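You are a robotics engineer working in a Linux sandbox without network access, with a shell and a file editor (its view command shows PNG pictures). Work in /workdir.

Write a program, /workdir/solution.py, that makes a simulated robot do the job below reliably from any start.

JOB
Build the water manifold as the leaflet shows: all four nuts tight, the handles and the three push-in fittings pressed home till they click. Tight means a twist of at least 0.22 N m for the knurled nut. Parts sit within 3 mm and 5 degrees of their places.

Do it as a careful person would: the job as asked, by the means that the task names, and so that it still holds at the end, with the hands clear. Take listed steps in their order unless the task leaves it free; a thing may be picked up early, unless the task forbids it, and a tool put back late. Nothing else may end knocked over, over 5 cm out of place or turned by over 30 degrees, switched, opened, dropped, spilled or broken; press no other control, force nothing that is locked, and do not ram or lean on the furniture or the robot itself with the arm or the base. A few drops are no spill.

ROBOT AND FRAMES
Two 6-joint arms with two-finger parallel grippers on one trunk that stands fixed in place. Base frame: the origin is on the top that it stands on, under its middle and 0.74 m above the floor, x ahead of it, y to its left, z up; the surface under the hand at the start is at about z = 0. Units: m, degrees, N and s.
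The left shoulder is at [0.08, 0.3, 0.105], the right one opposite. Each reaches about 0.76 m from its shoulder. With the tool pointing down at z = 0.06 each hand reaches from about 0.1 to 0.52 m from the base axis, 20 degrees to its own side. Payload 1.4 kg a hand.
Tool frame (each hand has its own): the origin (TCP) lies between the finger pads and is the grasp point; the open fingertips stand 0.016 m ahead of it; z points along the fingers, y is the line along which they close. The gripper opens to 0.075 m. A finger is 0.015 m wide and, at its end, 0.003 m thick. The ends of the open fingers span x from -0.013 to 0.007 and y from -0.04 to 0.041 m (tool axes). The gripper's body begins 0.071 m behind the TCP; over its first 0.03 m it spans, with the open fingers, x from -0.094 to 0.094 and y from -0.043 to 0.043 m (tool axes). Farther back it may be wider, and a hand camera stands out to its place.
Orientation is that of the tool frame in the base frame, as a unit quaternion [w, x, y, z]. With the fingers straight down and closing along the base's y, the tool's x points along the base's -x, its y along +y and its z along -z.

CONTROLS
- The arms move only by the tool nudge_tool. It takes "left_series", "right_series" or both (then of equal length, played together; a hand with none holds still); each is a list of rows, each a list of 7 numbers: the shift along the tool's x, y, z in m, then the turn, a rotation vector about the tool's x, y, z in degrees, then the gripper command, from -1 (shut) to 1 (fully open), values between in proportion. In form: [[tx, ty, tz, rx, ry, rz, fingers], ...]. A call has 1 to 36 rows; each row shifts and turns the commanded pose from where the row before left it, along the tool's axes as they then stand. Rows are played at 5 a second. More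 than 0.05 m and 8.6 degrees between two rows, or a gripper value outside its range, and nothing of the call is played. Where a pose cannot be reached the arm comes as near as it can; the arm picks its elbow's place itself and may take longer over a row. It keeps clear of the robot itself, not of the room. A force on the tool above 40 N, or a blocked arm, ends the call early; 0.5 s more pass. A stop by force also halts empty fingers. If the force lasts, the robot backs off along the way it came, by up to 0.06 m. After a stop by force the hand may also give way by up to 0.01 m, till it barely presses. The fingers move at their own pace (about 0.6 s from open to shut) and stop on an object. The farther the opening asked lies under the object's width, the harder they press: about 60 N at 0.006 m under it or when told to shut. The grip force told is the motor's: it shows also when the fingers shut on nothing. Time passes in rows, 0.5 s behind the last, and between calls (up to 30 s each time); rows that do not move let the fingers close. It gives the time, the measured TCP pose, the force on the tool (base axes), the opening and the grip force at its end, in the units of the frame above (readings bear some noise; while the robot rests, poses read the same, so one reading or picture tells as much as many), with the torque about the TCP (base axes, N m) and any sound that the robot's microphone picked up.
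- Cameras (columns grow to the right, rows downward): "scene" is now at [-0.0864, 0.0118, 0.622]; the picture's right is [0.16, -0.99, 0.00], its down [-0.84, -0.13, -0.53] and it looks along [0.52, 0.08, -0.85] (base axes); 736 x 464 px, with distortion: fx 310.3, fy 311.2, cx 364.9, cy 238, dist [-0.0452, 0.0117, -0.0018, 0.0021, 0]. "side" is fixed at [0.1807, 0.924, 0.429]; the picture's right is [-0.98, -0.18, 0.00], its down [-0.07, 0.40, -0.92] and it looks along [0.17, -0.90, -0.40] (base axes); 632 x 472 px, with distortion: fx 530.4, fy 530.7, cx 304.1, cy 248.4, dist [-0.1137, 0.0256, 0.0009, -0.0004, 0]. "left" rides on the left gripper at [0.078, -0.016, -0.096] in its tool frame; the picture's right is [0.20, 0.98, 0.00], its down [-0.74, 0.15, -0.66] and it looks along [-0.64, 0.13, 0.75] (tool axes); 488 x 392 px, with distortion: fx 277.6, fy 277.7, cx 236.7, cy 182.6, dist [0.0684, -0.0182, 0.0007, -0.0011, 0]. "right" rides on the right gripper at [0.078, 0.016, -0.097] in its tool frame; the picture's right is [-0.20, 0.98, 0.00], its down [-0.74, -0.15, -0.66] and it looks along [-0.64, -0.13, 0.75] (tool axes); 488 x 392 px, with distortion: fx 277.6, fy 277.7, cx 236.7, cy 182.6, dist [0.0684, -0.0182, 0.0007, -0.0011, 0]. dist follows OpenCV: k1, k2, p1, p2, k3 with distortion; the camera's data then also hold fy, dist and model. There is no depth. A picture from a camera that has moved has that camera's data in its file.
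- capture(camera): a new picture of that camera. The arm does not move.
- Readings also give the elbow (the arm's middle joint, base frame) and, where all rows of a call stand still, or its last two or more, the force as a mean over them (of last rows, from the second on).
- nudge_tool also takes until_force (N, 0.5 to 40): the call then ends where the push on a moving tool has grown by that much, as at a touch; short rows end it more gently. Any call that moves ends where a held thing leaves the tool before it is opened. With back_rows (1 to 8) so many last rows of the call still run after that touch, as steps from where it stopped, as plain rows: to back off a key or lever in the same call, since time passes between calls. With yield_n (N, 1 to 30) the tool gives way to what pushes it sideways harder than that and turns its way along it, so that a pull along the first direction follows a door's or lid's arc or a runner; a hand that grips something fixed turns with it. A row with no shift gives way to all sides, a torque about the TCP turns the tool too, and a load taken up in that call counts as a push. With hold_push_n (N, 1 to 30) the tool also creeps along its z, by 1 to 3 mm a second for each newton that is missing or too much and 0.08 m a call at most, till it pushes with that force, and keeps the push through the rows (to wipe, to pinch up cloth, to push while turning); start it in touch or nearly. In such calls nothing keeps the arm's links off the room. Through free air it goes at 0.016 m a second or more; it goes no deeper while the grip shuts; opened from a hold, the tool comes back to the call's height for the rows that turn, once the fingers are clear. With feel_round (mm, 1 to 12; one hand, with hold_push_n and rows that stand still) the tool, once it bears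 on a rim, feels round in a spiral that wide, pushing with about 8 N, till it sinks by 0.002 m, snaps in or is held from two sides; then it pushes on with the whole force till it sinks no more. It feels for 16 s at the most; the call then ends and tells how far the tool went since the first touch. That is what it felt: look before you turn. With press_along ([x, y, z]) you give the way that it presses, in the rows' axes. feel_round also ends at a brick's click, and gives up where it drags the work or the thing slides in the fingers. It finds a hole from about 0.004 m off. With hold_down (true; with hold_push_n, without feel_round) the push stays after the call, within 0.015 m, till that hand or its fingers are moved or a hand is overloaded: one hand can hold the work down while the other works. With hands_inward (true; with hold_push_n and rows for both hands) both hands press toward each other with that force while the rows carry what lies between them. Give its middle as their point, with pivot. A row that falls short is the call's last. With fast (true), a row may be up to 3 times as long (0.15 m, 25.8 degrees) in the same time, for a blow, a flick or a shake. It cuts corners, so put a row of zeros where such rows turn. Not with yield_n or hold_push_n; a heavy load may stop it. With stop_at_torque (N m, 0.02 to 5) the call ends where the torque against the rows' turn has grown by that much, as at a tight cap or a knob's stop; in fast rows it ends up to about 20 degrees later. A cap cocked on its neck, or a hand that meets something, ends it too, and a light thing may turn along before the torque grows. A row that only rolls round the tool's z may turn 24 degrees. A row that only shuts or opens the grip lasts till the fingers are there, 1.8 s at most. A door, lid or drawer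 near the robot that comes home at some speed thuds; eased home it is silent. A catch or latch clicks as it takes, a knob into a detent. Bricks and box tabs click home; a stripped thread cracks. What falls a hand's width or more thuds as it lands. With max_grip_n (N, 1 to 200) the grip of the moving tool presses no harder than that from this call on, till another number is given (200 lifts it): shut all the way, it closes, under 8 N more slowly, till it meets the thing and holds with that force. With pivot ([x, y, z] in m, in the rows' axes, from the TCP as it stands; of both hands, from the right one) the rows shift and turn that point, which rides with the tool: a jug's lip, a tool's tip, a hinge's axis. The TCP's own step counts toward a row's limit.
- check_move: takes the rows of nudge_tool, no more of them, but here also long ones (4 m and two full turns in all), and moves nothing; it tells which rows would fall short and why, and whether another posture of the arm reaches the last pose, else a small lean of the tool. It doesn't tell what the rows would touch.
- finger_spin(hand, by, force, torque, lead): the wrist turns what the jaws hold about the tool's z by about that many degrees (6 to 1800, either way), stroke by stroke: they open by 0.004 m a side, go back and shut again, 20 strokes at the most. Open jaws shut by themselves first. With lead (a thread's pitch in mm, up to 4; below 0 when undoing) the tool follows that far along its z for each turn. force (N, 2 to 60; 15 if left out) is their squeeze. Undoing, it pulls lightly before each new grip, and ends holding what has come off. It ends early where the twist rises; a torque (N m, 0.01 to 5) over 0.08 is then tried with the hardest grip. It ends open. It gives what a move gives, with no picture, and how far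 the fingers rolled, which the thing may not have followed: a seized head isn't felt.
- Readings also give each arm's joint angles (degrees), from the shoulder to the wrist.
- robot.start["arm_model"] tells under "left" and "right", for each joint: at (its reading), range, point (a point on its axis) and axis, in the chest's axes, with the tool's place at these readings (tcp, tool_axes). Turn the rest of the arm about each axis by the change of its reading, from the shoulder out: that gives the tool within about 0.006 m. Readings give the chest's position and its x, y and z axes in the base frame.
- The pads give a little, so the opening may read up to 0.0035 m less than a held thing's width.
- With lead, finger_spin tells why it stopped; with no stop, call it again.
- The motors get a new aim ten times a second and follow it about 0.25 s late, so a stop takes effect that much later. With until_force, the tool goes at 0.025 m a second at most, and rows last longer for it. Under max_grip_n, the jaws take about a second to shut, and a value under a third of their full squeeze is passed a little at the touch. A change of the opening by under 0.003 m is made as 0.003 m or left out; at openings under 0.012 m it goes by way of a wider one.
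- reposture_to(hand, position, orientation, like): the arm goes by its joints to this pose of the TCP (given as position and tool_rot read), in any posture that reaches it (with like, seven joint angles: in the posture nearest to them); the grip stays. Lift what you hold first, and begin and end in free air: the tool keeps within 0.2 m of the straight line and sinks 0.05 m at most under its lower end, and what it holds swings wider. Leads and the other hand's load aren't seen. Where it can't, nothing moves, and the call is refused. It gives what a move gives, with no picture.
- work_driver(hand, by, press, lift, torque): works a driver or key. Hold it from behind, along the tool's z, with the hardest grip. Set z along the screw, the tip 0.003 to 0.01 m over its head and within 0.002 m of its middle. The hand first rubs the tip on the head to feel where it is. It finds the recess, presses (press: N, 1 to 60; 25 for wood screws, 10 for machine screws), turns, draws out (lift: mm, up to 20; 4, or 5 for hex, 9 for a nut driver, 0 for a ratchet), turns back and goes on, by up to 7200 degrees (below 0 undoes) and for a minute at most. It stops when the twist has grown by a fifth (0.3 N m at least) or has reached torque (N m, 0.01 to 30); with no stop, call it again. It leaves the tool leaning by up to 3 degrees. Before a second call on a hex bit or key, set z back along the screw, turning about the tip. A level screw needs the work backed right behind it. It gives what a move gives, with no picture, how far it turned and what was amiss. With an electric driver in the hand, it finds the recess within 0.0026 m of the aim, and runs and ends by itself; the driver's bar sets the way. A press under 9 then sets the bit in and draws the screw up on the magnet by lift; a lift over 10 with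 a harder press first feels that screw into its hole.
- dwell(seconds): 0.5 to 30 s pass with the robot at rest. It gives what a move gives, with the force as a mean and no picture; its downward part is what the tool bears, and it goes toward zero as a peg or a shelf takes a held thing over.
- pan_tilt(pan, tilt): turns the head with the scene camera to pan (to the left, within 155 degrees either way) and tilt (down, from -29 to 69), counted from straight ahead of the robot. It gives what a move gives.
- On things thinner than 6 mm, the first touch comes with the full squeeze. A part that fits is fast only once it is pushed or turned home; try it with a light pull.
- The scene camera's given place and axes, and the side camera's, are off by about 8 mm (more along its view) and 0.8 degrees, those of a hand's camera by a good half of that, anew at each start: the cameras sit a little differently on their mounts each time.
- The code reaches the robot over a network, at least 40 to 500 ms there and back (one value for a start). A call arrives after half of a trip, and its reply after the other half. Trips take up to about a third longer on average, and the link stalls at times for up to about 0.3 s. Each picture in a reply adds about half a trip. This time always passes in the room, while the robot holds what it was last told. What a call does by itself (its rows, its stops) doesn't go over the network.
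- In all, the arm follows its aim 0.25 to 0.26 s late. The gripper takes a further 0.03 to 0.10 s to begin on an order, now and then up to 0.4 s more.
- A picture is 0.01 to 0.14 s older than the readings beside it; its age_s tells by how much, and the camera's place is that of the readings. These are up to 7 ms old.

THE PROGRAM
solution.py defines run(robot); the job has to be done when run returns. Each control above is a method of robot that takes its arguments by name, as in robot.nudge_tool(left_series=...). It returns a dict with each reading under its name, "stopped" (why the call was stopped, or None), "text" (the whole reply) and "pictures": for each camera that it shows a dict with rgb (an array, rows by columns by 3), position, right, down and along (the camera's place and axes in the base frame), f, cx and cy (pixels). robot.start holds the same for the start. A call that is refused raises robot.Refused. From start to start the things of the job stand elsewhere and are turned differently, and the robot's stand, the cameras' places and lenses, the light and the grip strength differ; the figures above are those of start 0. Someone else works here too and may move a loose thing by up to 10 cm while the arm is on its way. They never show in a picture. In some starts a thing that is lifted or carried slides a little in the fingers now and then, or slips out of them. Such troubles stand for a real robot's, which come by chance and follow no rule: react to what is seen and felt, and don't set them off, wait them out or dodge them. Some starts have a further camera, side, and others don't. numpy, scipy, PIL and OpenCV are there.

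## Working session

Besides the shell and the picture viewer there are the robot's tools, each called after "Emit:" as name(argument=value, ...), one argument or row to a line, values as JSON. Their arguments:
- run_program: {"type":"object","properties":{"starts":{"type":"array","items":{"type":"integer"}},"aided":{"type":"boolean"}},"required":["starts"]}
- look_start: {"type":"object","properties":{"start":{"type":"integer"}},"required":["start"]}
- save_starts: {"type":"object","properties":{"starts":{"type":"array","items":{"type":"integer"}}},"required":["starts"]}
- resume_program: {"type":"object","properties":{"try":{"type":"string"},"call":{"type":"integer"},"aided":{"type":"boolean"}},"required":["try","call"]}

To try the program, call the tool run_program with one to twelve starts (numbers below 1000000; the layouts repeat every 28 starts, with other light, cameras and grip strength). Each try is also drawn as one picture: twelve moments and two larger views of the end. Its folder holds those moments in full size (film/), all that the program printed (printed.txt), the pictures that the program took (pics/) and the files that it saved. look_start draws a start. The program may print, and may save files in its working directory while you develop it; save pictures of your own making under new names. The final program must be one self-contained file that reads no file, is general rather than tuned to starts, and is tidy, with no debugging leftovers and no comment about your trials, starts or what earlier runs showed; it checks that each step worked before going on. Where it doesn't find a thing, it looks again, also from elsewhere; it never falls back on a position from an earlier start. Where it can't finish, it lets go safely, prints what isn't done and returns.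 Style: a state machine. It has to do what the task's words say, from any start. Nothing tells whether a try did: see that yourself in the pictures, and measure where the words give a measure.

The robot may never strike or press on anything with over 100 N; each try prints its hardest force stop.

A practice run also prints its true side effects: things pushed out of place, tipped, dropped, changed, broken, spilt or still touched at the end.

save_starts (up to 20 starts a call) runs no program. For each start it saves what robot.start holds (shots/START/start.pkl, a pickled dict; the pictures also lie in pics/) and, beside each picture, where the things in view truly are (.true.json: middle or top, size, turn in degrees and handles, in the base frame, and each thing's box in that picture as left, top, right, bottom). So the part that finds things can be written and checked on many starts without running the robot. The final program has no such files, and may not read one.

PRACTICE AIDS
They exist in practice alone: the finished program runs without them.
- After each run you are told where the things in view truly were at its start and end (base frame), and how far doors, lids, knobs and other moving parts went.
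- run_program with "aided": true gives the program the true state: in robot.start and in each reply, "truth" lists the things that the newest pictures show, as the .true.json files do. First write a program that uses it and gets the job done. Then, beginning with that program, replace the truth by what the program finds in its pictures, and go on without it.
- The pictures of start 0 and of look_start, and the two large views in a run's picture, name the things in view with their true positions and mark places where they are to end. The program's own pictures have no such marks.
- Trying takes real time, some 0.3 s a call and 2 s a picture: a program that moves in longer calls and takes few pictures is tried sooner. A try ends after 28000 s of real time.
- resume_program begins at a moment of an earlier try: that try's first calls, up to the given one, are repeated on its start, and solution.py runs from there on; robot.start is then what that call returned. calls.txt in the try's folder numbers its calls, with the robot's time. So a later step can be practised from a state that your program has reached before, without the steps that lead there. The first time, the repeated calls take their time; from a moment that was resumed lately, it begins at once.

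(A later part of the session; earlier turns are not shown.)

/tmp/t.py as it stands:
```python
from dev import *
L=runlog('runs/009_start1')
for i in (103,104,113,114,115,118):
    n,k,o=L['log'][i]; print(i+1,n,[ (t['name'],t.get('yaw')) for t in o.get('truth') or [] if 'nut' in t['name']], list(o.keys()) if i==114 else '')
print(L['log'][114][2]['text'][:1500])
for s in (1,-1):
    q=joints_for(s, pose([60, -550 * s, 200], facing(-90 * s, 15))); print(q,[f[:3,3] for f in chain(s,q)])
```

```bash
cd /workdir && cat src/10_vision.py; cat e5.py; cat dry.py; cat debug_tail.py
```

```text
# ---------------------------------------------------------------------------- pictures

BENCH_COLOUR = np.array([0.16, -0.28, 5.0])


def log_colour(rgb):
    """Red against green, blue against green, and lightness, all as logarithms."""
    logs = np.log(np.maximum(rgb, 0) + 6)
    return logs[..., 0] - logs[..., 1], logs[..., 2] - logs[..., 1], logs.mean(-1)


def balanced(rgb):
    """The picture with its colour cast and brightness taken out, judged by the wooden bench."""
    colours = np.stack(log_colour(rgb[::4, ::4].astype(float)), -1).reshape(-1, 3)
    bench = BENCH_COLOUR
    for width in (0.15, 0.1, 0.07, 0.05, 0.05):
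        weight = np.exp(-0.5 * (norm(colours[:, :2] - bench[:2], axis=1) / width) ** 2) * ramp(colours[:, 2], 3.6, 4.2)
        weight *= ramp(colours[:, 0] - colours[:, 1], 0.12, 0.22)
        bench = (weight @ colours + 20 * BENCH_COLOUR) / (weight.sum() + 20)
    a, b, light = BENCH_COLOUR - bench
    return (rgb * np.exp(light + np.array([a, 0, b]) - (a + b) / 3)).astype(np.float32)


def likeness(look, rgb):
    """How well colours pass for a material, from 0 to 1."""
    if look.startswith("not "):
        return 1 - likeness(look[4:], rgb)
    a, b, light = log_colour(rgb)
    if look == "light":
        return light / 6
    if look == "red":
        return ramp(np.minimum(a, a + b), 0.25, 0.7)
    if look == "blue":
        return ramp(b - a, 0.2, 0.65)
    if look == "brass":
        return ramp(-b, 0.45, 0.85) * ramp(a, 0.9, 0.7)
    if look == "copper":
        return ramp(a, 0.55, 0.8) * ramp(-b, 0.35, 0.8)
    if look == "grey":
        return ramp(a - b, 0.4, 0.22) * ramp(b - a, 0.5, 0.3)
    if look == "wood":
        return ramp(a - b, 0.24, 0.36) * ramp(a - b, 1.0, 0.7) * ramp(np.abs(a + b + 0.1), 0.3, 0.18)
    return ramp(light, 4.3, 3.6)


def contrast(look, inside, outside):
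    """How well two colours pass for the inside and the outside of a material's outline."""
    if look == "any":
        return np.ones(inside.shape[:-1])
    if look.startswith("not "):
        return contrast(look[4:], outside, inside)
    if look == "dark":
        return ramp(log_colour(outside)[2] - log_colour(inside)[2], 0.03, 0.3)
    return ramp(likeness(look, inside) - likeness(look, outside), 0.1, 0.55)


class Picture:
    def __init__(self, data):
        self.rgb = balanced(np.asarray(data["rgb"]))
        self.size = np.array(self.rgb.shape[1::-1])
        self.focal = np.array([data["f"], data.get("fy", data["f"])], float)
        self.centre = np.array([data["cx"], data["cy"]], float)
        self.dist = np.array(data.get("dist", np.zeros(5)), float)
        u, _, v = np.linalg.svd(np.array([data["right"], data["down"], data["along"]], float).T)
        self.given = pose(1000 * np.array(data["position"], float), u @ v)
        self.camera = self.given
        self.hidden = np.zeros(self.rgb.shape[:2], np.uint8)

    def project(self, points):
        """Pixels of points that are given in the camera's frame."""
        plane = points[..., :2] / np.maximum(points[..., 2:], 1.0)
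        x, y = plane[..., 0], plane[..., 1]
        k1, k2, p1, p2, k3 = self.dist
        r = np.minimum(x * x + y * y, 3.0)
        gain = 1 + r * (k1 + r * (k2 + r * k3)) + 2 * np.clip(p1 * y + p2 * x, -0.02, 0.02)
        return np.stack([x * gain + p2 * r, y * gain + p1 * r], -1) * self.focal + self.centre

    def pixels(self, points):
        return self.project(carry(inverse(self.camera), points))

    def rays(self, pixels):
        plane = ((np.asarray(pixels, float) - self.centre) / self.focal).reshape(-1, 1, 2)
        plane = cv2.undistortPoints(plane, np.eye(3), self.dist).reshape(-1, 2)
        return np.c_[plane, np.ones(len(plane))] @ self.camera[:3, :3].T

    def at_height(self, pixels, height):
        rays, eye = self.rays(pixels), self.camera[:3, 3]
        return eye + rays * ((height - eye[2]) / np.minimum(rays[:, 2:], -1e-3))

    def shows(self, pixels, border=2):
        inside = ((pixels >= border) & (pixels <= self.size - 1 - border)).all(-1)
        at = np.clip(np.rint(pixels), 0, self.size - 1).astype(int)
        return inside & (self.hidden[at[..., 1], at[..., 0]] == 0)

    def hide(self, solids, rim=2):
        """Leaves what the solids cover out of all further searching."""
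        for solid in solids:
            hull = cv2.convexHull(np.rint(self.pixels(solid.points)).clip(-5000, 5000).astype(np.int32))
            cv2.fillConvexPoly(self.hidden, hull, 1)
            cv2.polylines(self.hidden, [hull], True, 1, 2 * rim)

    def colours(self, pixels):
        flat = pixels.reshape(-1, 2).astype(np.float32)
        padded = np.pad(flat, ((0, -len(flat) % 512 + 512), (0, 0))).reshape(-1, 512, 2)
        found = cv2.remap(self.rgb, padded, None, cv2.INTER_LINEAR, borderMode=cv2.BORDER_REPLICATE)
        return found.reshape(-1, 3)[:len(flat)].reshape(*pixels.shape[:-1], 3)


# ---------------------------------------------------------------------------- outline fitting

class Solid:
    """A convex piece of a model. With a look its outline is sought; with planes it hides others."""
    PLANES = 14

    def __init__(self, points, look=None, coarse=None, planes=None):
        self.points, self.look, self.planes = np.asarray(points, float), look, planes
        if coarse is not None:
            planes = ConvexHull(coarse).equations
            planes = planes[np.unique(planes.round(4) + 0.0, axis=0, return_index=True)[1]]
            self.planes = np.resize(planes + [0, 0, 0, 0.3], (self.PLANES, 4))

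    def at(self, frame):
        planes = None if self.planes is None else self.planes @ inverse(frame)
        return type(self)(carry(frame, self.points), self.look, planes=planes)

    def unsought(self):
        return Solid(self.points, planes=self.planes)

    @staticmethod
    def sides(flat):
        ring = cv2.convexHull(flat.astype(np.float32), returnPoints=False)[:, 0]
        return ring, np.roll(ring, -1)


class Ridge(Solid):
    """An open line of edges, listed clockwise round what it bounds as the camera sees it."""

    @staticmethod
    def sides(flat):
        return np.arange(len(flat) - 1), np.arange(1, len(flat))


def circle(radius, height, count=40):
    around = np.arange(count) * 2 * np.pi / count
    return np.c_[radius * np.cos(around), radius * np.sin(around), np.full(count, float(height))]


def disc(radius, height, look):
    return Solid(circle(radius, height), look)


def turned(profile, look=None):
    """A convex body of revolution about z, from pairs of radius and height."""
    radius = max(r for r, _ in profile)
    wide = [z for r, z in profile if r > 0.92 * radius]
    coarse = np.r_[circle(radius, min(wide), 12), circle(radius, max(wide), 12)]
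    return Solid(np.concatenate([circle(r, z) for r, z in profile]), look, coarse)


def rod(radius, low, high, look=None):
    return turned([(radius, low), (radius, high)], look)


def placed(solids, frame):
    return [solid.at(frame) for solid in solids]


def covered(points, eye, solids):
    """Which points the solids hide from the eye."""
    planes = np.array([solid.planes for solid in solids if solid.planes is not None], np.float32)
    if not len(planes) or not len(points):
        return np.zeros(len(points), bool)
    at_eye = planes[..., :3] @ eye.astype(np.float32) + planes[..., 3]
    slope = np.einsum("nk,spk->nsp", (points - eye).astype(np.float32), planes[..., :3], optimize=True)
    crossing = -at_eye / np.where(slope == 0, np.float32(1e-9), slope)
    enter = np.where(slope < 0, crossing, 0).max(-1)
    leave = np.where(slope >= 0, crossing, 1).min(-1)
    return (np.maximum(enter, 0) < np.minimum(leave, 1)).any(-1)


def gaps(points, solids):
    """How far each point is from the nearest solid, at the least."""
    planes = np.array([solid.planes for solid in solids if solid.planes is not None], np.float32).reshape(-1, 4)
    beyond = planes[:, :3] @ points.T.astype(np.float32) + planes[:, 3:]
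    return beyond.reshape(-1, Solid.PLANES, len(points)).max(1).min(0, initial=1e3)


class Outline:
    """Points along the visible outlines of solids, and the picture's edges near them."""
    STEP = 0.5
    CANDIDATES = 4

    def __init__(self, picture, solids, view, spacing=3.0):
        """The view takes the solids' frame into the camera's."""
        self.picture = picture
        self.looks = [solid.look for solid in solids]
        parts = [(np.zeros((0, 3)), np.zeros((0, 2)), np.zeros(0, int))]
        for number, solid in enumerate(solids):
            traced = self.trace(solid, view, spacing) if solid.look else None
            if traced:
                parts.append((*traced, np.full(len(traced[0]), number)))
        points, normals, owners = (np.concatenate(column) for column in zip(*parts))
        pixels = picture.project(carry(view, points))
        keep = picture.shows(pixels, 3)
        keep[keep] = ~covered(points[keep], inverse(view)[:3, 3], solids)
        self.visible = keep.sum() / max(len(keep), 1)
        self.points, self.normals, self.owners, self.pixels = points[keep], normals[keep], owners[keep], pixels[keep]
        self.offsets = self.strengths = np.zeros((len(self.points), self.CANDIDATES))

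    def trace(self, solid, view, spacing):
        seen = carry(view, solid.points)
        if seen[:, 2].min() < 15:
            return None
        flat = seen[:, :2] / seen[:, 2:] * self.picture.focal
        if (flat.min(0) > 0.6 * self.picture.size).any() or (flat.max(0) < -0.6 * self.picture.size).any():
            return None
        ring, following = solid.sides(flat)
        lengths = norm(flat[following] - flat[ring], axis=1) + 1e-9
        ends = np.cumsum(lengths)
        count = int(np.clip(ends[-1] / spacing, 12, 160))
        along = (np.arange(count) + 0.5) * ends[-1] / count
        side = np.searchsorted(ends, along)
        way = solid.points[following[side]] - solid.points[ring[side]]
        points = solid.points[following[side]] - way * ((ends[side] - along) / lengths[side])[:, None]
        step = 0.05 * way / (norm(way, axis=1, keepdims=True) + 1e-9)
        tangent = self.picture.project(carry(view, points + step)) - self.picture.project(carry(view, points - step))
        tangent /= norm(tangent, axis=1, keepdims=True) + 1e-12
        return points, np.c_[tangent[:, 1], -tangent[:, 0]]

    def search(self, reach):
        """Lists for each point the best edges of the right look within reach (pixels) across the outline."""
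        if not len(self.points):
            return self
        across = np.arange(-reach - 2.5, reach + 2.51, self.STEP)
        tangents = self.normals[:, ::-1] * [1, -1]
        line = self.pixels[:, None] + across[:, None] * self.normals[:, None]
        profile = sum(self.picture.colours(line + k * tangents[:, None]) for k in (-1, 0, 1)) / 3
        slope = norm(profile[:, 5:-3] - profile[:, 3:-5], axis=-1)
        before, peak, after = slope[:, :-2], slope[:, 1:-1], slope[:, 2:]
        inside, outside = profile[:, 1:-9], profile[:, 9:-1]
        strength = ramp(peak / (20 + 0.5 * (inside + outside).mean(-1)), 0.03, 0.2)
        strength *= (peak > before) & (peak >= after) & self.picture.shows(line[:, 5:-5])
        looks = np.array(self.looks, object)[self.owners]
        for look in set(looks):
            rows = looks == look
            strength[rows] *= np.max([contrast(one, inside[rows], outside[rows]) for one in look.split("|")], 0)
        offsets = across[5:-5] + self.STEP * np.clip(
            0.5 * (after - before) / np.maximum(2 * peak - before - after, 1e-6), -0.5, 0.5)
        best = np.argsort(-strength * (1 - 0.6 * np.abs(offsets) / (reach + 1)), axis=1)[:, :self.CANDIDATES]
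        self.offsets, self.strengths = np.take_along_axis(offsets, best, 1), np.take_along_axis(strength, best, 1)
        return self

    def travel(self, view):
        """How far each point moves across the outline under another view."""
        return ((self.picture.project(carry(view, self.points)) - self.pixels) * self.normals).sum(1)

    def match(self, travel, sigma):
        """For each point the way to its edge, and how much that counts."""
        gap = self.offsets - travel[:, None]
        weight = self.strengths * np.exp(-0.5 * (gap / sigma) ** 2)
        total = weight.sum(1)
        return (weight * gap).sum(1) / (total + 1e-9), weight.max(1, initial=0) ** 2 / (total + 0.1)

    def support(self, travel=0.0, sigma=1.0):
        gap = self.offsets - np.asarray(travel)[..., None]
        return (self.strengths * np.exp(-0.5 * (gap / sigma) ** 2)).max(-1, initial=0)

    def best_shift(self, reach):
        """The shift of the whole outline in the picture that puts the most of it on edges."""
        line = np.arange(-reach, reach + 0.1, 1.5)
        shifts = np.stack(np.meshgrid(line, line), -1).reshape(-1, 2)
        shifts = shifts[norm(shifts, axis=1) <= reach]
        score = self.support(shifts @ self.normals.T, 2.0).sum(1)
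        return shifts[np.argmax(score * (1 - 0.15 * (norm(shifts, axis=1) / reach) ** 2))]


@dataclass
class Fit:
    values: np.ndarray
    information: np.ndarray
    covariance: np.ndarray
    share: float
    count: float
    outline: Outline


def first_guesses(prior, distance):
    """Starting points for fitting a pose, spread over the turns or the depth where these are too uncertain."""
    spreads, axes = np.linalg.eigh(prior[3:, 3:])
    steps = (prior[:, 3:] @ axes / np.sqrt(spreads))[:, spreads > 1.5 ** 2]
    if not steps.size and prior[2, 2] > (0.02 * distance) ** 2:
        return [prior[:, 2] / np.sqrt(prior[2, 2]) * count for count in (0, -1, 1, -2, 2, -3, 3)]
    return [steps @ counts for counts in itertools.product((0, -1.4, 1.4), repeat=steps.shape[1])]


def fit_outline(picture, solids, view_of, prior, reach=0, start=None, spacing=3.0, noise=1.0):
    """Finds the values for which view_of(values) lays the solids on the picture's edges.

    The prior is the covariance of the values about zero; reach is how many pixels off they may be.
    """
    belief = np.linalg.inv(prior)
    values = np.zeros(len(prior)) if start is None else np.array(start, float)
    information = np.zeros_like(belief)
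    stages = [(reach, None)] * bool(reach) + [(7, (3.0, 2.2, 1.6, 1.2)), (3, (1.2, 0.9, 0.7, 0.7))]
    for span, sigmas in stages:
        outline = Outline(picture, solids, view_of(values), spacing if sigmas else 1.5 * spacing).search(span)
        if len(outline.points) < 6:
            return Fit(values, 0 * belief, prior, 0.0, 0.0, outline)
        slopes = np.stack([outline.travel(view_of(values + 0.01 * unit)) for unit in np.eye(len(values))], 1) / 0.01
        if sigmas is None:
            wanted = outline.normals @ outline.best_shift(reach)
            weight = 4.0 / len(wanted)
            values = values + np.linalg.solve(weight * slopes.T @ slopes + belief, weight * slopes.T @ wanted)
            continue
        for sigma in sigmas:
            gap, weight = outline.match(outline.travel(view_of(values)), sigma)
            weight = weight / (noise * sigma / 0.7) ** 2
            information = slopes.T @ (slopes * weight[:, None])
            values = values + np.linalg.solve(information + belief, slopes.T @ (weight * gap) - belief @ values)
    support = outline.support(outline.travel(view_of(values)))
    return Fit(values, information, np.linalg.inv(information + belief), support.mean(), support.sum(), outline)



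class Drops(Job):
    PATIENCE = 9
    def __init__(self, robot):
        super().__init__(robot)
        self.rng = rng = np.random.default_rng(int(1e6 * abs(robot.start['pictures']['scene']['position'][0])))
        self.todo = [CARTRIDGE, CARTRIDGE, CARTRIDGE, (NUT, RED, BLUE, RING)[rng.integers(4)], (VENT, GAUGE, ARRESTER)[rng.integers(3)]]
        self.dropped = []
    def choose(self):
        cell = self.cell
        for kind in (RING, NUT, RED, BLUE, VENT, GAUGE, ARRESTER):
            if kind not in self.todo and (kind not in self.dropped or (not kind.rest and cell.missing(kind) <= 0 and not any(p.fallen for p in cell.loose(kind)))):
                for slot in cell.slots:
                    if slot.kind is kind and not self.arm.load: slot.done = True
        return super().choose()
    def give_up(self):
        say('GIVING UP ON', self.slot)
        for slot in self.cell.slots:
            if slot.kind is self.slot.kind: slot.done = True; slot.troubles = 0
        self.todo = [k for k in self.todo if k is not self.slot.kind]
        if self.arm.load: return super().give_up()
        self.recover()
        return self.choose
    def carry(self):
        cell, arm, rng = self.cell, self.arm, self.rng
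        if self.todo and arm.load.kind is self.todo[0] and self.errand.stopover is None and not self.slot.troubles > 0.9:
            self.dropped.append(self.todo.pop(0))
            a = arm.tool()[:3, 3]; b = cell.above(self.slot, 0)
            for _ in range(50):
                p = (a + rng.uniform(0.05, 0.55) * (b - a)) * [1, 1, 0] + UP * rng.uniform(45, 100)
                t = pose(p, rz(arm.heading(p) + rng.uniform(-90, 90)) @ ry(rng.choice([-20, 25]))) @ inverse(arm.hold())
                q = arm.solve(t, 3)
                if q is not None and arm.room(q, cell.obstacles(), 60, arm.load) > 15: break
            cell.go(arm, t); arm.set_jaws(arm.opening + 20); arm.set_jaws(0) if 0 else None
            arm.follow([arm.aim] * 5); arm.set_jaws(0)
            arm.check_load()
        return super().carry()
    def comb(self):
        state = super().comb()
        for t in LOG[-1][2].get('truth') or []:
            if t.get('tilt', 0) > 5: say('     truth', t['name'], t.get('centre'), t['yaw'], t['tilt'])
        return state

def run(robot):
    Drops(robot).run()
"""kinematic dry run of solution.py on saved layouts (vision stubbed): python3 dry.py [starts]"""
import os
os.environ['OMP_NUM_THREADS']=os.environ['OPENBLAS_NUM_THREADS']='1'
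import sys,pickle,time,types,numpy as np,solution as S
from tr import truth
from multiprocessing import Pool
class R:
    class Refused(Exception): pass
    def __init__(s,st):
        s.start=pickle.load(open(f'/workdir/shots/{st}/start.pkl','rb')); s.o=dict(s.start,stopped=None,text='heard: snap'); s.T={};s.n=0;s.pics=0
        for h in S.SIDES:
            q=s.o[h+'_tool_rot']; s.T[h]=S.pose(1000*np.array(s.o[h+'_position']),S.Rotation.from_quat([*q[1:],q[0]]).as_matrix())
    def nudge_tool(s,**k):
        s.n+=1; s.o=dict(s.o,stopped=None)
        for h in S.SIDES:
            for r in k.get(h+'_series',[]):
                assert S.norm(r[:3])<=.05 and S.norm(r[3:6])<=8.6,r
                s.T[h]=s.T[h]@S.screw(np.array(r[:6])*[1e3,1e3,1e3,1,1,1]); s.o['t']+=.2
                q=S.joints_for(S.SIDES[h],s.T[h]); assert (q>S.LOW).all() and (q<S.HIGH).all(),q
                op=(r[6]+1)*37.5
                s.o[h+'_opening']=(op if op>1 else s.job.slot.kind.width-1)/1e3
            x,y,z,w=S.Rotation.from_matrix(s.T[h][:3,:3]).as_quat(); s.o[h+'_tool_rot']=[w,x,y,z]; s.o[h+'_position']=s.T[h][:3,3]/1e3
            s.o[h+'_torque']=[0,0,.6]
        if 'stop_at_torque' in k: s.o['stopped']='torque'
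        s.o['t']+=.8; return s.o
    def pan_tilt(s,**k): return s.o
    def dwell(s,**k): return s.o
    def capture(s,camera): s.pics+=1; return dict(s.o,pictures={camera:s.start['pictures'][camera]})
OK=types.SimpleNamespace(accepted=True,share=1.,outline=types.SimpleNamespace(visible=1))
def layout(st):
    f=f'/workdir/shots/{st}/layout.pkl'
    if not os.path.exists(f):
        c=S.Cell(R(st)); pic,cam=c.overlook(0,0); c.locate_board(pic,cam); c.discover(S.Overview(pic,(-150,-650),(820,650),3.),cam,c.FAR_SLACK)
        P=[(p.kind.name,c.place(p)) for p in c.parts if p.kind.rest]; B=c.board()
        for n,xy in (('vent',(250,260)),('gauge',(155,-65)),('arrester',(175,-170))):
            if n not in dict(P): P.append((n,S.carry(B,[*xy,7])))
        for (n,p) in truth(st):
            n={'valve cartridge':'cartridge','packing ring':'ring','knurled nut':'nut','valve handle':'handle'}.get(n)
            if n:
                p=1e3*np.array(p)*[1,1,0]; P.append((('blue ' if S.carry(S.inverse(B),p)[1]>0 else 'red ')+n if n=='handle' else n,p))
        pickle.dump((c.belief['board'],S.find_leaflet(pic,c.belief['board']),P),open(f,'wb'))
    return pickle.load(open(f,'rb'))
def one(st):
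    os.chdir('/workdir'); b,l,P=layout(st); r=R(st); os.makedirs(f'/tmp/dry{st}',exist_ok=True); os.chdir(f'/tmp/dry{st}'); open('say.txt','w'); sys.stdout=open('out.txt','w')
    j=r.job=S.Job(r); c=j.cell; K={k.name:k for k in S.KINDS}; S.tru=lambda *a,**k:0
    c.belief.put('board',[1,1,1],b); c.leaflet=S.placed(S.LEAFLET,S.on_bench(l))
    for n,p in P:
        q=S.Part(K[n]); c.parts.append(q); c.put(q,S.pose(p),1)
        if q.kind.rest: c.holders[q.kind]=p
    for k in S.KINDS:
        for s in [s for s in c.slots if s.kind is k][:max(c.missing(k),0)]: s.done=True
    c.bench=S.Overview(S.Picture(r.start['pictures']['scene']),(-150,-650),(820,650),3.); c.bench.layer=lambda *a:np.ones(c.bench.grid.shape[:2],np.float32)
    for n in('sight_part','sight_board','sight_fingers','sight_load'): setattr(c,n,lambda *a,**k:OK)
    c.sight_fitted=lambda pic,p,**k:np.array([0,0,-4*(p.kind is S.NUT and p.home[2,3]>74),0,0,0.]); c.locate_board=lambda *a:True; c.discover=lambda *a,**k:None; c.hide_hand=lambda a,p:p
    def survey():
        for a in c.arms: c.park(a)
        return j.calibrate
    j.survey=survey
    if hasattr(j,'prove'): j.twist=lambda *a:0.4
    t=time.time()
    try: j.run()
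    except Exception: import traceback; print(traceback.format_exc()[-700:])
    sys.stdout.close(); sys.stdout=sys.__stdout__; L=open('say.txt').read().split('\n')
    E=[l.split() for l in L if ' errand ' in l]
    return f"{st}: t{r.o['t']:.0f} n{r.n} p{r.pics} cpu{time.time()-t:.0f} lack{[l.split()[3] for l in L if 'lack' in l]} "+' '.join(e[3][0]+e[4]+('' if e[-1]=='None' else 'F')+('(%.0f)'%float(e[2]) if float(e[2])>6 else '') for e in E)+' '+' '.join({''.join(l.split()[2:]) for l in L if 'strokes' in l})+'\n'+'\n'.join(x[:110] for x in dict.fromkeys(open('out.txt').read()[-800:].split('\n')))
if __name__=='__main__':
    with Pool(2,maxtasksperchild=1) as p:
        for x in p.imap(one,list(map(int,sys.argv[1:])) or [s for s in range(28) if s!=22]): print(x.strip())

# ---- debug harness
import pickle as _pk, time as _tm, traceback as _tb
np.set_printoptions(suppress=True, linewidth=220, precision=1)
LOG=[]; DUMP=[]; OVER={}
def say(*a): print('[%d]'%len(LOG),*[('%.2f'%x if isinstance(x,(float,np.floating)) else x) for x in a],file=open('say.txt','a'))
def debug_sight(cell,name):
    pic,solids,view,fit,m=cell.belief.trace
    say('  see',name,'ok' if fit.accepted else 'NO','%.2f n%d vis%.2f m%.0f'%(fit.share,fit.count,fit.outline.visible,m),fit.values)
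    o=fit.outline
    DUMP.append(dict(call=len(LOG),name=name,view=view,share=fit.share,ok=fit.accepted,px=pic.project(carry(view,o.points)).astype(np.float32),sup=o.support(o.travel(view)).astype(np.float16)))
class Logged:
    def __init__(s,r): s.r=r; s.start=r.start; s.Refused=r.Refused
    def __getattr__(s,n):
        def f(**k):
            o=getattr(s.r,n)(**k); c=dict(o); c['pictures']={a:{x:y for x,y in p.items() if x!='rgb'} for a,p in (o.get('pictures') or {}).items()}
            LOG.append((n,k,c))
            ex=[l for l in o['text'].split('\n') if not l.startswith(('left_','right_','chest','t:','head pan','taken','truth')) and 'joints allow a turn' not in l and l.strip()]
            if ex and n!='capture': say('  >>',n,' | '.join(ex)[:400])
            return o
        return f
_run=run
def run(robot):
    t=_tm.process_time()
    try: _run(Logged(robot))
    except Exception: say(_tb.format_exc()); print(_tb.format_exc()[-400:])
    finally:
        say('cpu',_tm.process_time()-t)
        _pk.dump(dict(log=LOG,dump=DUMP,start={k:v for k,v in robot.start.items() if k!='pictures'}),open('log.pkl','wb'))
def st(arm,tag):
    r=arm.reply; low=(arm.tool()@arm.hold()) if arm.load else arm.tool()
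    say(' ',tag,'low',low[:3,3],'tilt',np.degrees(low[:2,2]),'lag',difference(arm.reading(),arm.aim),'F',r[arm.name+'_ft_force'],'T',r[arm.name+'_torque'],'open',arm.opening,r[arm.name+'_grip_force'])
def tru(c,arm=None,at=None,only=''):
    if at is None: at=arm.tool()[:3,3]
    for t in LOG[-1][2].get('truth') or []:
        p=1e3*np.array(t.get('centre',t.get('top')))
        if norm(p[:2]-at[:2])<30 and only in t['name']: say('     truth',t['name'],p,'yaw',t.get('yaw'),'tilt',t.get('tilt'),t.get('foot_top_z'))
```

```bash
cd /workdir && cat dev.py rep.py vw.py; cat t.py | head -60
```

```text
import os
os.environ['OMP_NUM_THREADS']=os.environ['OPENBLAS_NUM_THREADS']='1'
import glob as _g,pickle,json,os,time,sys
for _f in sorted(_g.glob('/workdir/src/*.py')): exec(compile(open(_f).read(),_f,'exec'))
from mont import mont
from ut import shots
import glob
np.set_printoptions(suppress=True,linewidth=200,precision=3)
def toolT(o,h):
    q=o[h+'_tool_rot']; return pose(1000*np.array(o[h+'_position']),Rotation.from_quat([q[1],q[2],q[3],q[0]]).as_matrix())
def draw(pic,items,sc=2,crop=None):
    im=cv2.resize(np.clip(pic.rgb[...,::-1],0,255).astype(np.uint8),None,fx=sc,fy=sc,interpolation=cv2.INTER_CUBIC)
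    for solids,view in items:
        o=Outline(pic,solids,view).search(3); s=o.support()
        for p,v in zip(o.pixels,s): cv2.circle(im,tuple(np.rint(((p+.5)*sc-.5)*8).astype(int).tolist()),8,(0,255,0) if v>.4 else (255,0,255),-1,cv2.LINE_AA,3)
    if crop is not None: im=im[int(crop[1]*sc):int(crop[3]*sc),int(crop[0]*sc):int(crop[2]*sc)]
    return im
def scene_pic(data):
    pic=Picture(data);b=find_board(pic);B=on_bench(b)
    f=fit_outline(pic,BOARD,lambda v:inverse(pic.camera)@nudged(B,v),np.diag([10,10,10,.5,.5,3])**2,reach=9,spacing=2)
    B=nudged(B,f.values);b=np.array([B[0,3],B[1,3],bearing(B[:3,0])]);pic.camera=on_bench(b)@inverse(B)@pic.camera
    return pic,b,f
def start_of(st): return pickle.load(open(f'shots/{st}/start.pkl','rb'))
STARTS=[s for s in range(28) if s!=22]
import fake
def debug_sight(*a): pass
def say(*a): pass
def runlog(run): return pickle.load(open(run+'/log.pkl','rb'))
def runpic(run,L,call):
    (c,m),=L['log'][call-1][2]['pictures'].items(); p=Picture(fake.load_pic(run,call,c,m)); p.name=c; return p
def cell_of(st):
    import types
    b,l,P=pickle.load(open(f'/workdir/shots/{st}/layout.pkl','rb')); c=Cell(types.SimpleNamespace(start=start_of(st))); K={k.name:k for k in KINDS}
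    c.belief.put('board',[1,1,1],b); c.leaflet=placed(LEAFLET,on_bench(l))
    for n,p in P:
        q=Part(K[n]); c.parts.append(q); c.put(q,pose(p),1)
        if q.kind.rest: c.holders[q.kind]=p
    return c
"""rep.py NNN : one-line digest of each start of a run + troubles"""
import sys,glob,re
for d in sorted(glob.glob(f'runs/{sys.argv[1]}_start*'),key=lambda d:int(d.split('start')[1].split('_')[0])):
    L=open(d+'/say.txt').read().split('\n'); S=[l for l in L if 'STATE' in l]; st=''
    print(d[5:],S[-1].split()[2],'t',S[-1].split()[-1],'snaps',sum('snap' in l for l in L),'cpu',L[-2].split()[-1])
    for l in L:
        if 'STATE' in l: st=' '.join(l.split()[2:5])
        if 'TROUBLE' in l or 'forget' in l or 'lack' in l or 'Error' in l or 'STATE comb' in l or ('>>' in l and 'torque grew' not in l and not l.endswith('nudge_tool heard: snap')): print('   ',st,':',re.sub(r'\s+',' ',l)[:150])
"""vw.py RUN cols scale call...   pictures of a run with the fitted outlines"""
from dev import *
run=sys.argv[1] if '/' in sys.argv[1] else 'runs/'+sys.argv[1]; L=runlog(run); ims=[]; sc=float(sys.argv[3]); lab=[]
for a in sys.argv[4:]:
    c=int(a.rstrip('r'))
    while L['log'][c-1][0]!='capture': c+=1
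    p=runpic(run,L,c); im=cv2.resize(np.clip(p.rgb[...,::-1],0,255).astype(np.uint8),None,fx=sc,fy=sc,interpolation=cv2.INTER_CUBIC if sc>1 else cv2.INTER_AREA)
    for d in L['dump']:
        if d['call']==c and not a.endswith('r'):
            for q,v in zip(d['px'],d['sup']): cv2.circle(im,tuple(np.rint(((q+.5)*sc-.5)*8).astype(int).tolist()),5,((0,255,0) if d['ok'] else (0,200,255)) if v>.4 else (255,0,255),-1,cv2.LINE_AA,3)
    ims.append(im); lab.append(c)
mont(ims,int(sys.argv[2]),labels=lab)
from dev import *
for st,old,v in ((1,(390,-340),[435.5,-219.8,10,80.1,83.6]),(4,(411,-435),[411,-392.5,10.5,-34.6,82]),(19,(337,-378),[248.8,-276,12.5,-148,83])):
    c=cell_of(st); P=Planner(c); p=min(c.parts,key=lambda p:norm(c.place(p)[:2]-old)); c.put(p,tumbled(np.array(v)),2); a=c.arms[1]; ob=c.obstacles([p])
    print(st,[(q.kind.name,c.place(q)[:2].round()) for q in c.parts if norm(c.place(q)-c.place(p))<130])
    for pitch in P.RIGHTING_PITCHES+P.CROSSWISE_PITCHES:
        h=p.kind.hold(pitch); out=[]
        for T in p.kind.way_in(c.frame(p)@pose(axes=rz(180*(pitch<0))),h)[:2]:
            q=a.solve(T,-400,1); out+=[q.round(),int(within_limits(q,P.MARGINS)),round(a.room(q,ob,30))]
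        print('  ',pitch,*out)
```

View /workdir/start0/pics/000_scene.png

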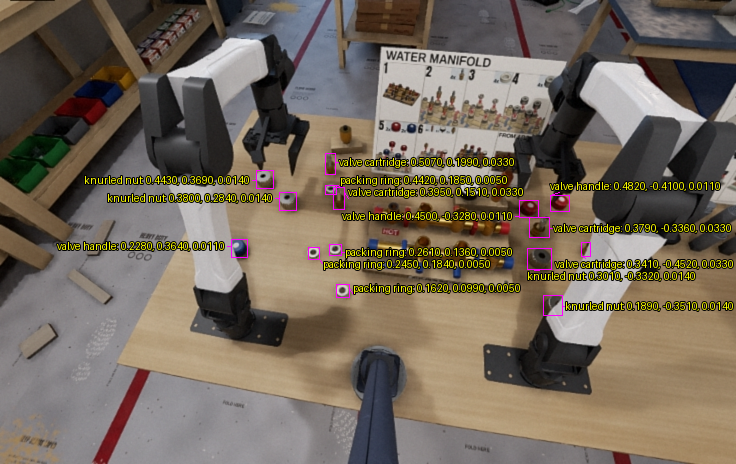

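```bash
cd /workdir && python3 rep.py 013 | cut -c1-170 | head -90
```

```text
013_start1 give_up t 465.40 snaps 1 cpu 32.46
    carry right cartridge : [36] TROUBLE the fingers, 0 mm apart, do not hold the cartridge
    recover right cartridge : [37] forget cartridge [ 380.7 -239.6 94.5]
    comb right cartridge : [39] STATE comb right cartridge (hot pipe, left) t 145.40
    choose right cartridge : [44] TROUBLE no hand can get at the fallen cartridge
    choose right cartridge : [51] TROUBLE no hand can get at the fallen cartridge
    choose right cartridge : [57] TROUBLE no hand can get at the fallen cartridge
    choose right cartridge : [63] TROUBLE no hand can get at the fallen cartridge
    choose right cartridge : [69] TROUBLE no hand can get at the fallen cartridge
    choose right cartridge : [75] TROUBLE no hand can get at the fallen cartridge
    choose right cartridge : [81] TROUBLE no hand can get at the fallen cartridge
    choose right cartridge : [87] TROUBLE no hand can get at the fallen cartridge
    approach left blue : [94] forget blue handle [269.6 383. 0. ]
    carry left blue : [107] TROUBLE the fingers, 0 mm apart, do not hold the blue handle
    recover left blue : [108] forget blue handle [291.1 210.3 85.8]
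    comb left blue : [110] STATE comb left blue handle (cold pipe, left) t 308.40
    carry right arrester : [129] TROUBLE the fingers, 0 mm apart, do not hold the arrester
    recover right arrester : [130] forget arrester [ 399. -228.7 70.4]
    comb right arrester : [132] STATE comb right arrester (cold pipe, right) t 383.30
    press right arrester : [155] >> nudge_tool right hand out of reach, approached as far as the arm can: row 8 (row 8: the arm would meet the robot's body; short by 0.00
    press right arrester : [155] TROUBLE the right arm fell short of its aim
    recover right arrester : [157] >> nudge_tool right hand out of reach, approached as far as the arm can: row 1 (row 1: the arm would meet the robot's body; short by 0.
    recover right arrester : [157] TROUBLE the right arm fell short of its aim
    recover right arrester : [159] >> nudge_tool right hand out of reach, approached as far as the arm can: row 1 (row 1: the arm would meet the robot's body; short by 0.
    recover right arrester : [159] TROUBLE the right arm fell short of its aim
    recover right arrester : [161] >> nudge_tool right hand out of reach, approached as far as the arm can: row 1 (row 1: the arm would meet the robot's body; short by 0.
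    recover right arrester : [161] TROUBLE the right arm fell short of its aim
    recover right arrester : [163] >> nudge_tool right hand out of reach, approached as far as the arm can: row 1 (row 1: the arm would meet the robot's body; short by 0.
    recover right arrester : [163] TROUBLE the right arm fell short of its aim
    recover right arrester : [165] >> nudge_tool right hand out of reach, approached as far as the arm can: row 1 (row 1: the arm would meet the robot's body; short by 0.
    recover right arrester : [165] TROUBLE the right arm fell short of its aim
    recover right arrester : [167] >> nudge_tool right hand out of reach, approached as far as the arm can: row 1 (row 1: the arm would meet the robot's body; short by 0.
    recover right arrester : [167] TROUBLE the right arm fell short of its aim
    recover right arrester : [169] >> nudge_tool right hand out of reach, approached as far as the arm can: row 1 (row 1: the arm would meet the robot's body; short by 0.
    recover right arrester : [169] TROUBLE the right arm fell short of its aim
    give_up right arrester : [171] >> nudge_tool right hand out of reach, approached as far as the arm can: row 1 (row 1: the arm would meet the robot's body; short by 0.
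    give_up right arrester : [173] >> nudge_tool stops so far: 1, the hardest at 40 N | stopped in row 21 (right hand): the force on the tool passed its limit at 40 N (th
013_start4 finish t 1561.40 snaps 0 cpu 201.59
    carry right cartridge : [35] TROUBLE the fingers, 0 mm apart, do not hold the cartridge
    recover right cartridge : [37] forget cartridge [ 392.6 -375.9 93.1]
    comb right cartridge : [39] STATE comb right cartridge (hot pipe, right) t 136.30
    choose right cartridge : [43] TROUBLE no hand can get at the fallen cartridge
    choose right cartridge : [50] TROUBLE no hand can get at the fallen cartridge
    choose right cartridge : [56] TROUBLE no hand can get at the fallen cartridge
    choose right cartridge : [62] TROUBLE no hand can get at the fallen cartridge
    choose right cartridge : [68] TROUBLE no hand can get at the fallen cartridge
    choose right cartridge : [74] TROUBLE no hand can get at the fallen cartridge
    choose right cartridge : [80] TROUBLE no hand can get at the fallen cartridge
    choose right cartridge : [86] TROUBLE no hand can get at the fallen cartridge
    choose right cartridge : [92] TROUBLE no hand can get at the fallen cartridge
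    choose right cartridge : [98] TROUBLE no hand can get at the fallen cartridge
    carry left blue : [115] TROUBLE the fingers, 0 mm apart, do not hold the blue handle
    recover left blue : [116] forget blue handle [250.1 107.7 61.6]
    comb left blue : [118] STATE comb left blue handle (cold pipe, left) t 290.10
    carry right gauge : [137] TROUBLE the fingers, 0 mm apart, do not hold the gauge
    recover right gauge : [138] forget gauge [ 415.1 -173.9 67.3]
    comb right gauge : [140] STATE comb right gauge (hot pipe, right) t 356.80
    comb right gauge : [244] TROUBLE a gauge is nowhere in sight
    comb left gauge : [259] STATE comb left gauge (hot pipe, right) t 867.20
    choose left gauge : [290] TROUBLE no hand can get at the fallen gauge
    survey left gauge : [298] forget gauge [ 41. -211.2 24.7]
    comb left gauge : [306] STATE comb left gauge (hot pipe, right) t 1043.80
    grasp right gauge : [352] forget gauge [ 358.6 -540.9 23.1]
    grasp right gauge : [352] TROUBLE the part is gone from under the hand
    comb right gauge : [368] STATE comb right gauge (hot pipe, right) t 1272.30
    approach right gauge : [391] forget gauge [ 249.8 -401.1 22.9]
    comb right gauge : [402] STATE comb right gauge (hot pipe, right) t 1351.60
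    approach right gauge : [407] forget gauge [ 205.2 -468.4 22.6]
    comb right gauge : [419] STATE comb right gauge (hot pipe, right) t 1394.00
    approach right gauge : [423] forget gauge [ 194. -468.2 23. ]
    comb right gauge : [435] STATE comb right gauge (hot pipe, right) t 1434.70
    approach right gauge : [439] forget gauge [ 190.6 -467.7 23.7]
    approach right gauge : [452] forget gauge [ 462.9 -535.9 3. ]
    comb right gauge : [464] STATE comb right gauge (hot pipe, right) t 1513.70
    choose right gauge : [467] TROUBLE no hand can get at the fallen gauge
    choose right gauge : [474] TROUBLE no hand can get at the fallen gauge
013_start13 finish t 2712.70 snaps 0 cpu 159.42
    carry right cartridge : [35] TROUBLE the fingers, 0 mm apart, do not hold the cartridge
    recover right cartridge : [36] forget cartridge [ 308.5 -261.8 74.9]
    comb right cartridge : [38] STATE comb right cartridge (hot pipe, right) t 144.10
    carry left cartridge : [77] TROUBLE the fingers, 0 mm apart, do not hold the cartridge
    recover left cartridge : [78] forget cartridge [297.5 107.1 43.6]
    comb left cartridge : [80] STATE comb left cartridge (cold pipe, left) t 275.80
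    approach right cartridge : [192] forget cartridge [ 299.5 -395.6 0. ]
    comb right cartridge : [204] STATE comb right cartridge (cold pipe, right) t 576.80
    comb right cartridge : [318] TROUBLE a cartridge is nowhere in sight
    comb left cartridge : [333] STATE comb left cartridge (cold pipe, right) t 1100.40
    comb left cartridge : [451] TROUBLE a cartridge is nowhere in sight
    comb left cartridge : [466] STATE comb left cartridge (cold pipe, right) t 1633.00
    comb left cartridge : [584] TROUBLE a cartridge is nowhere in sight
```

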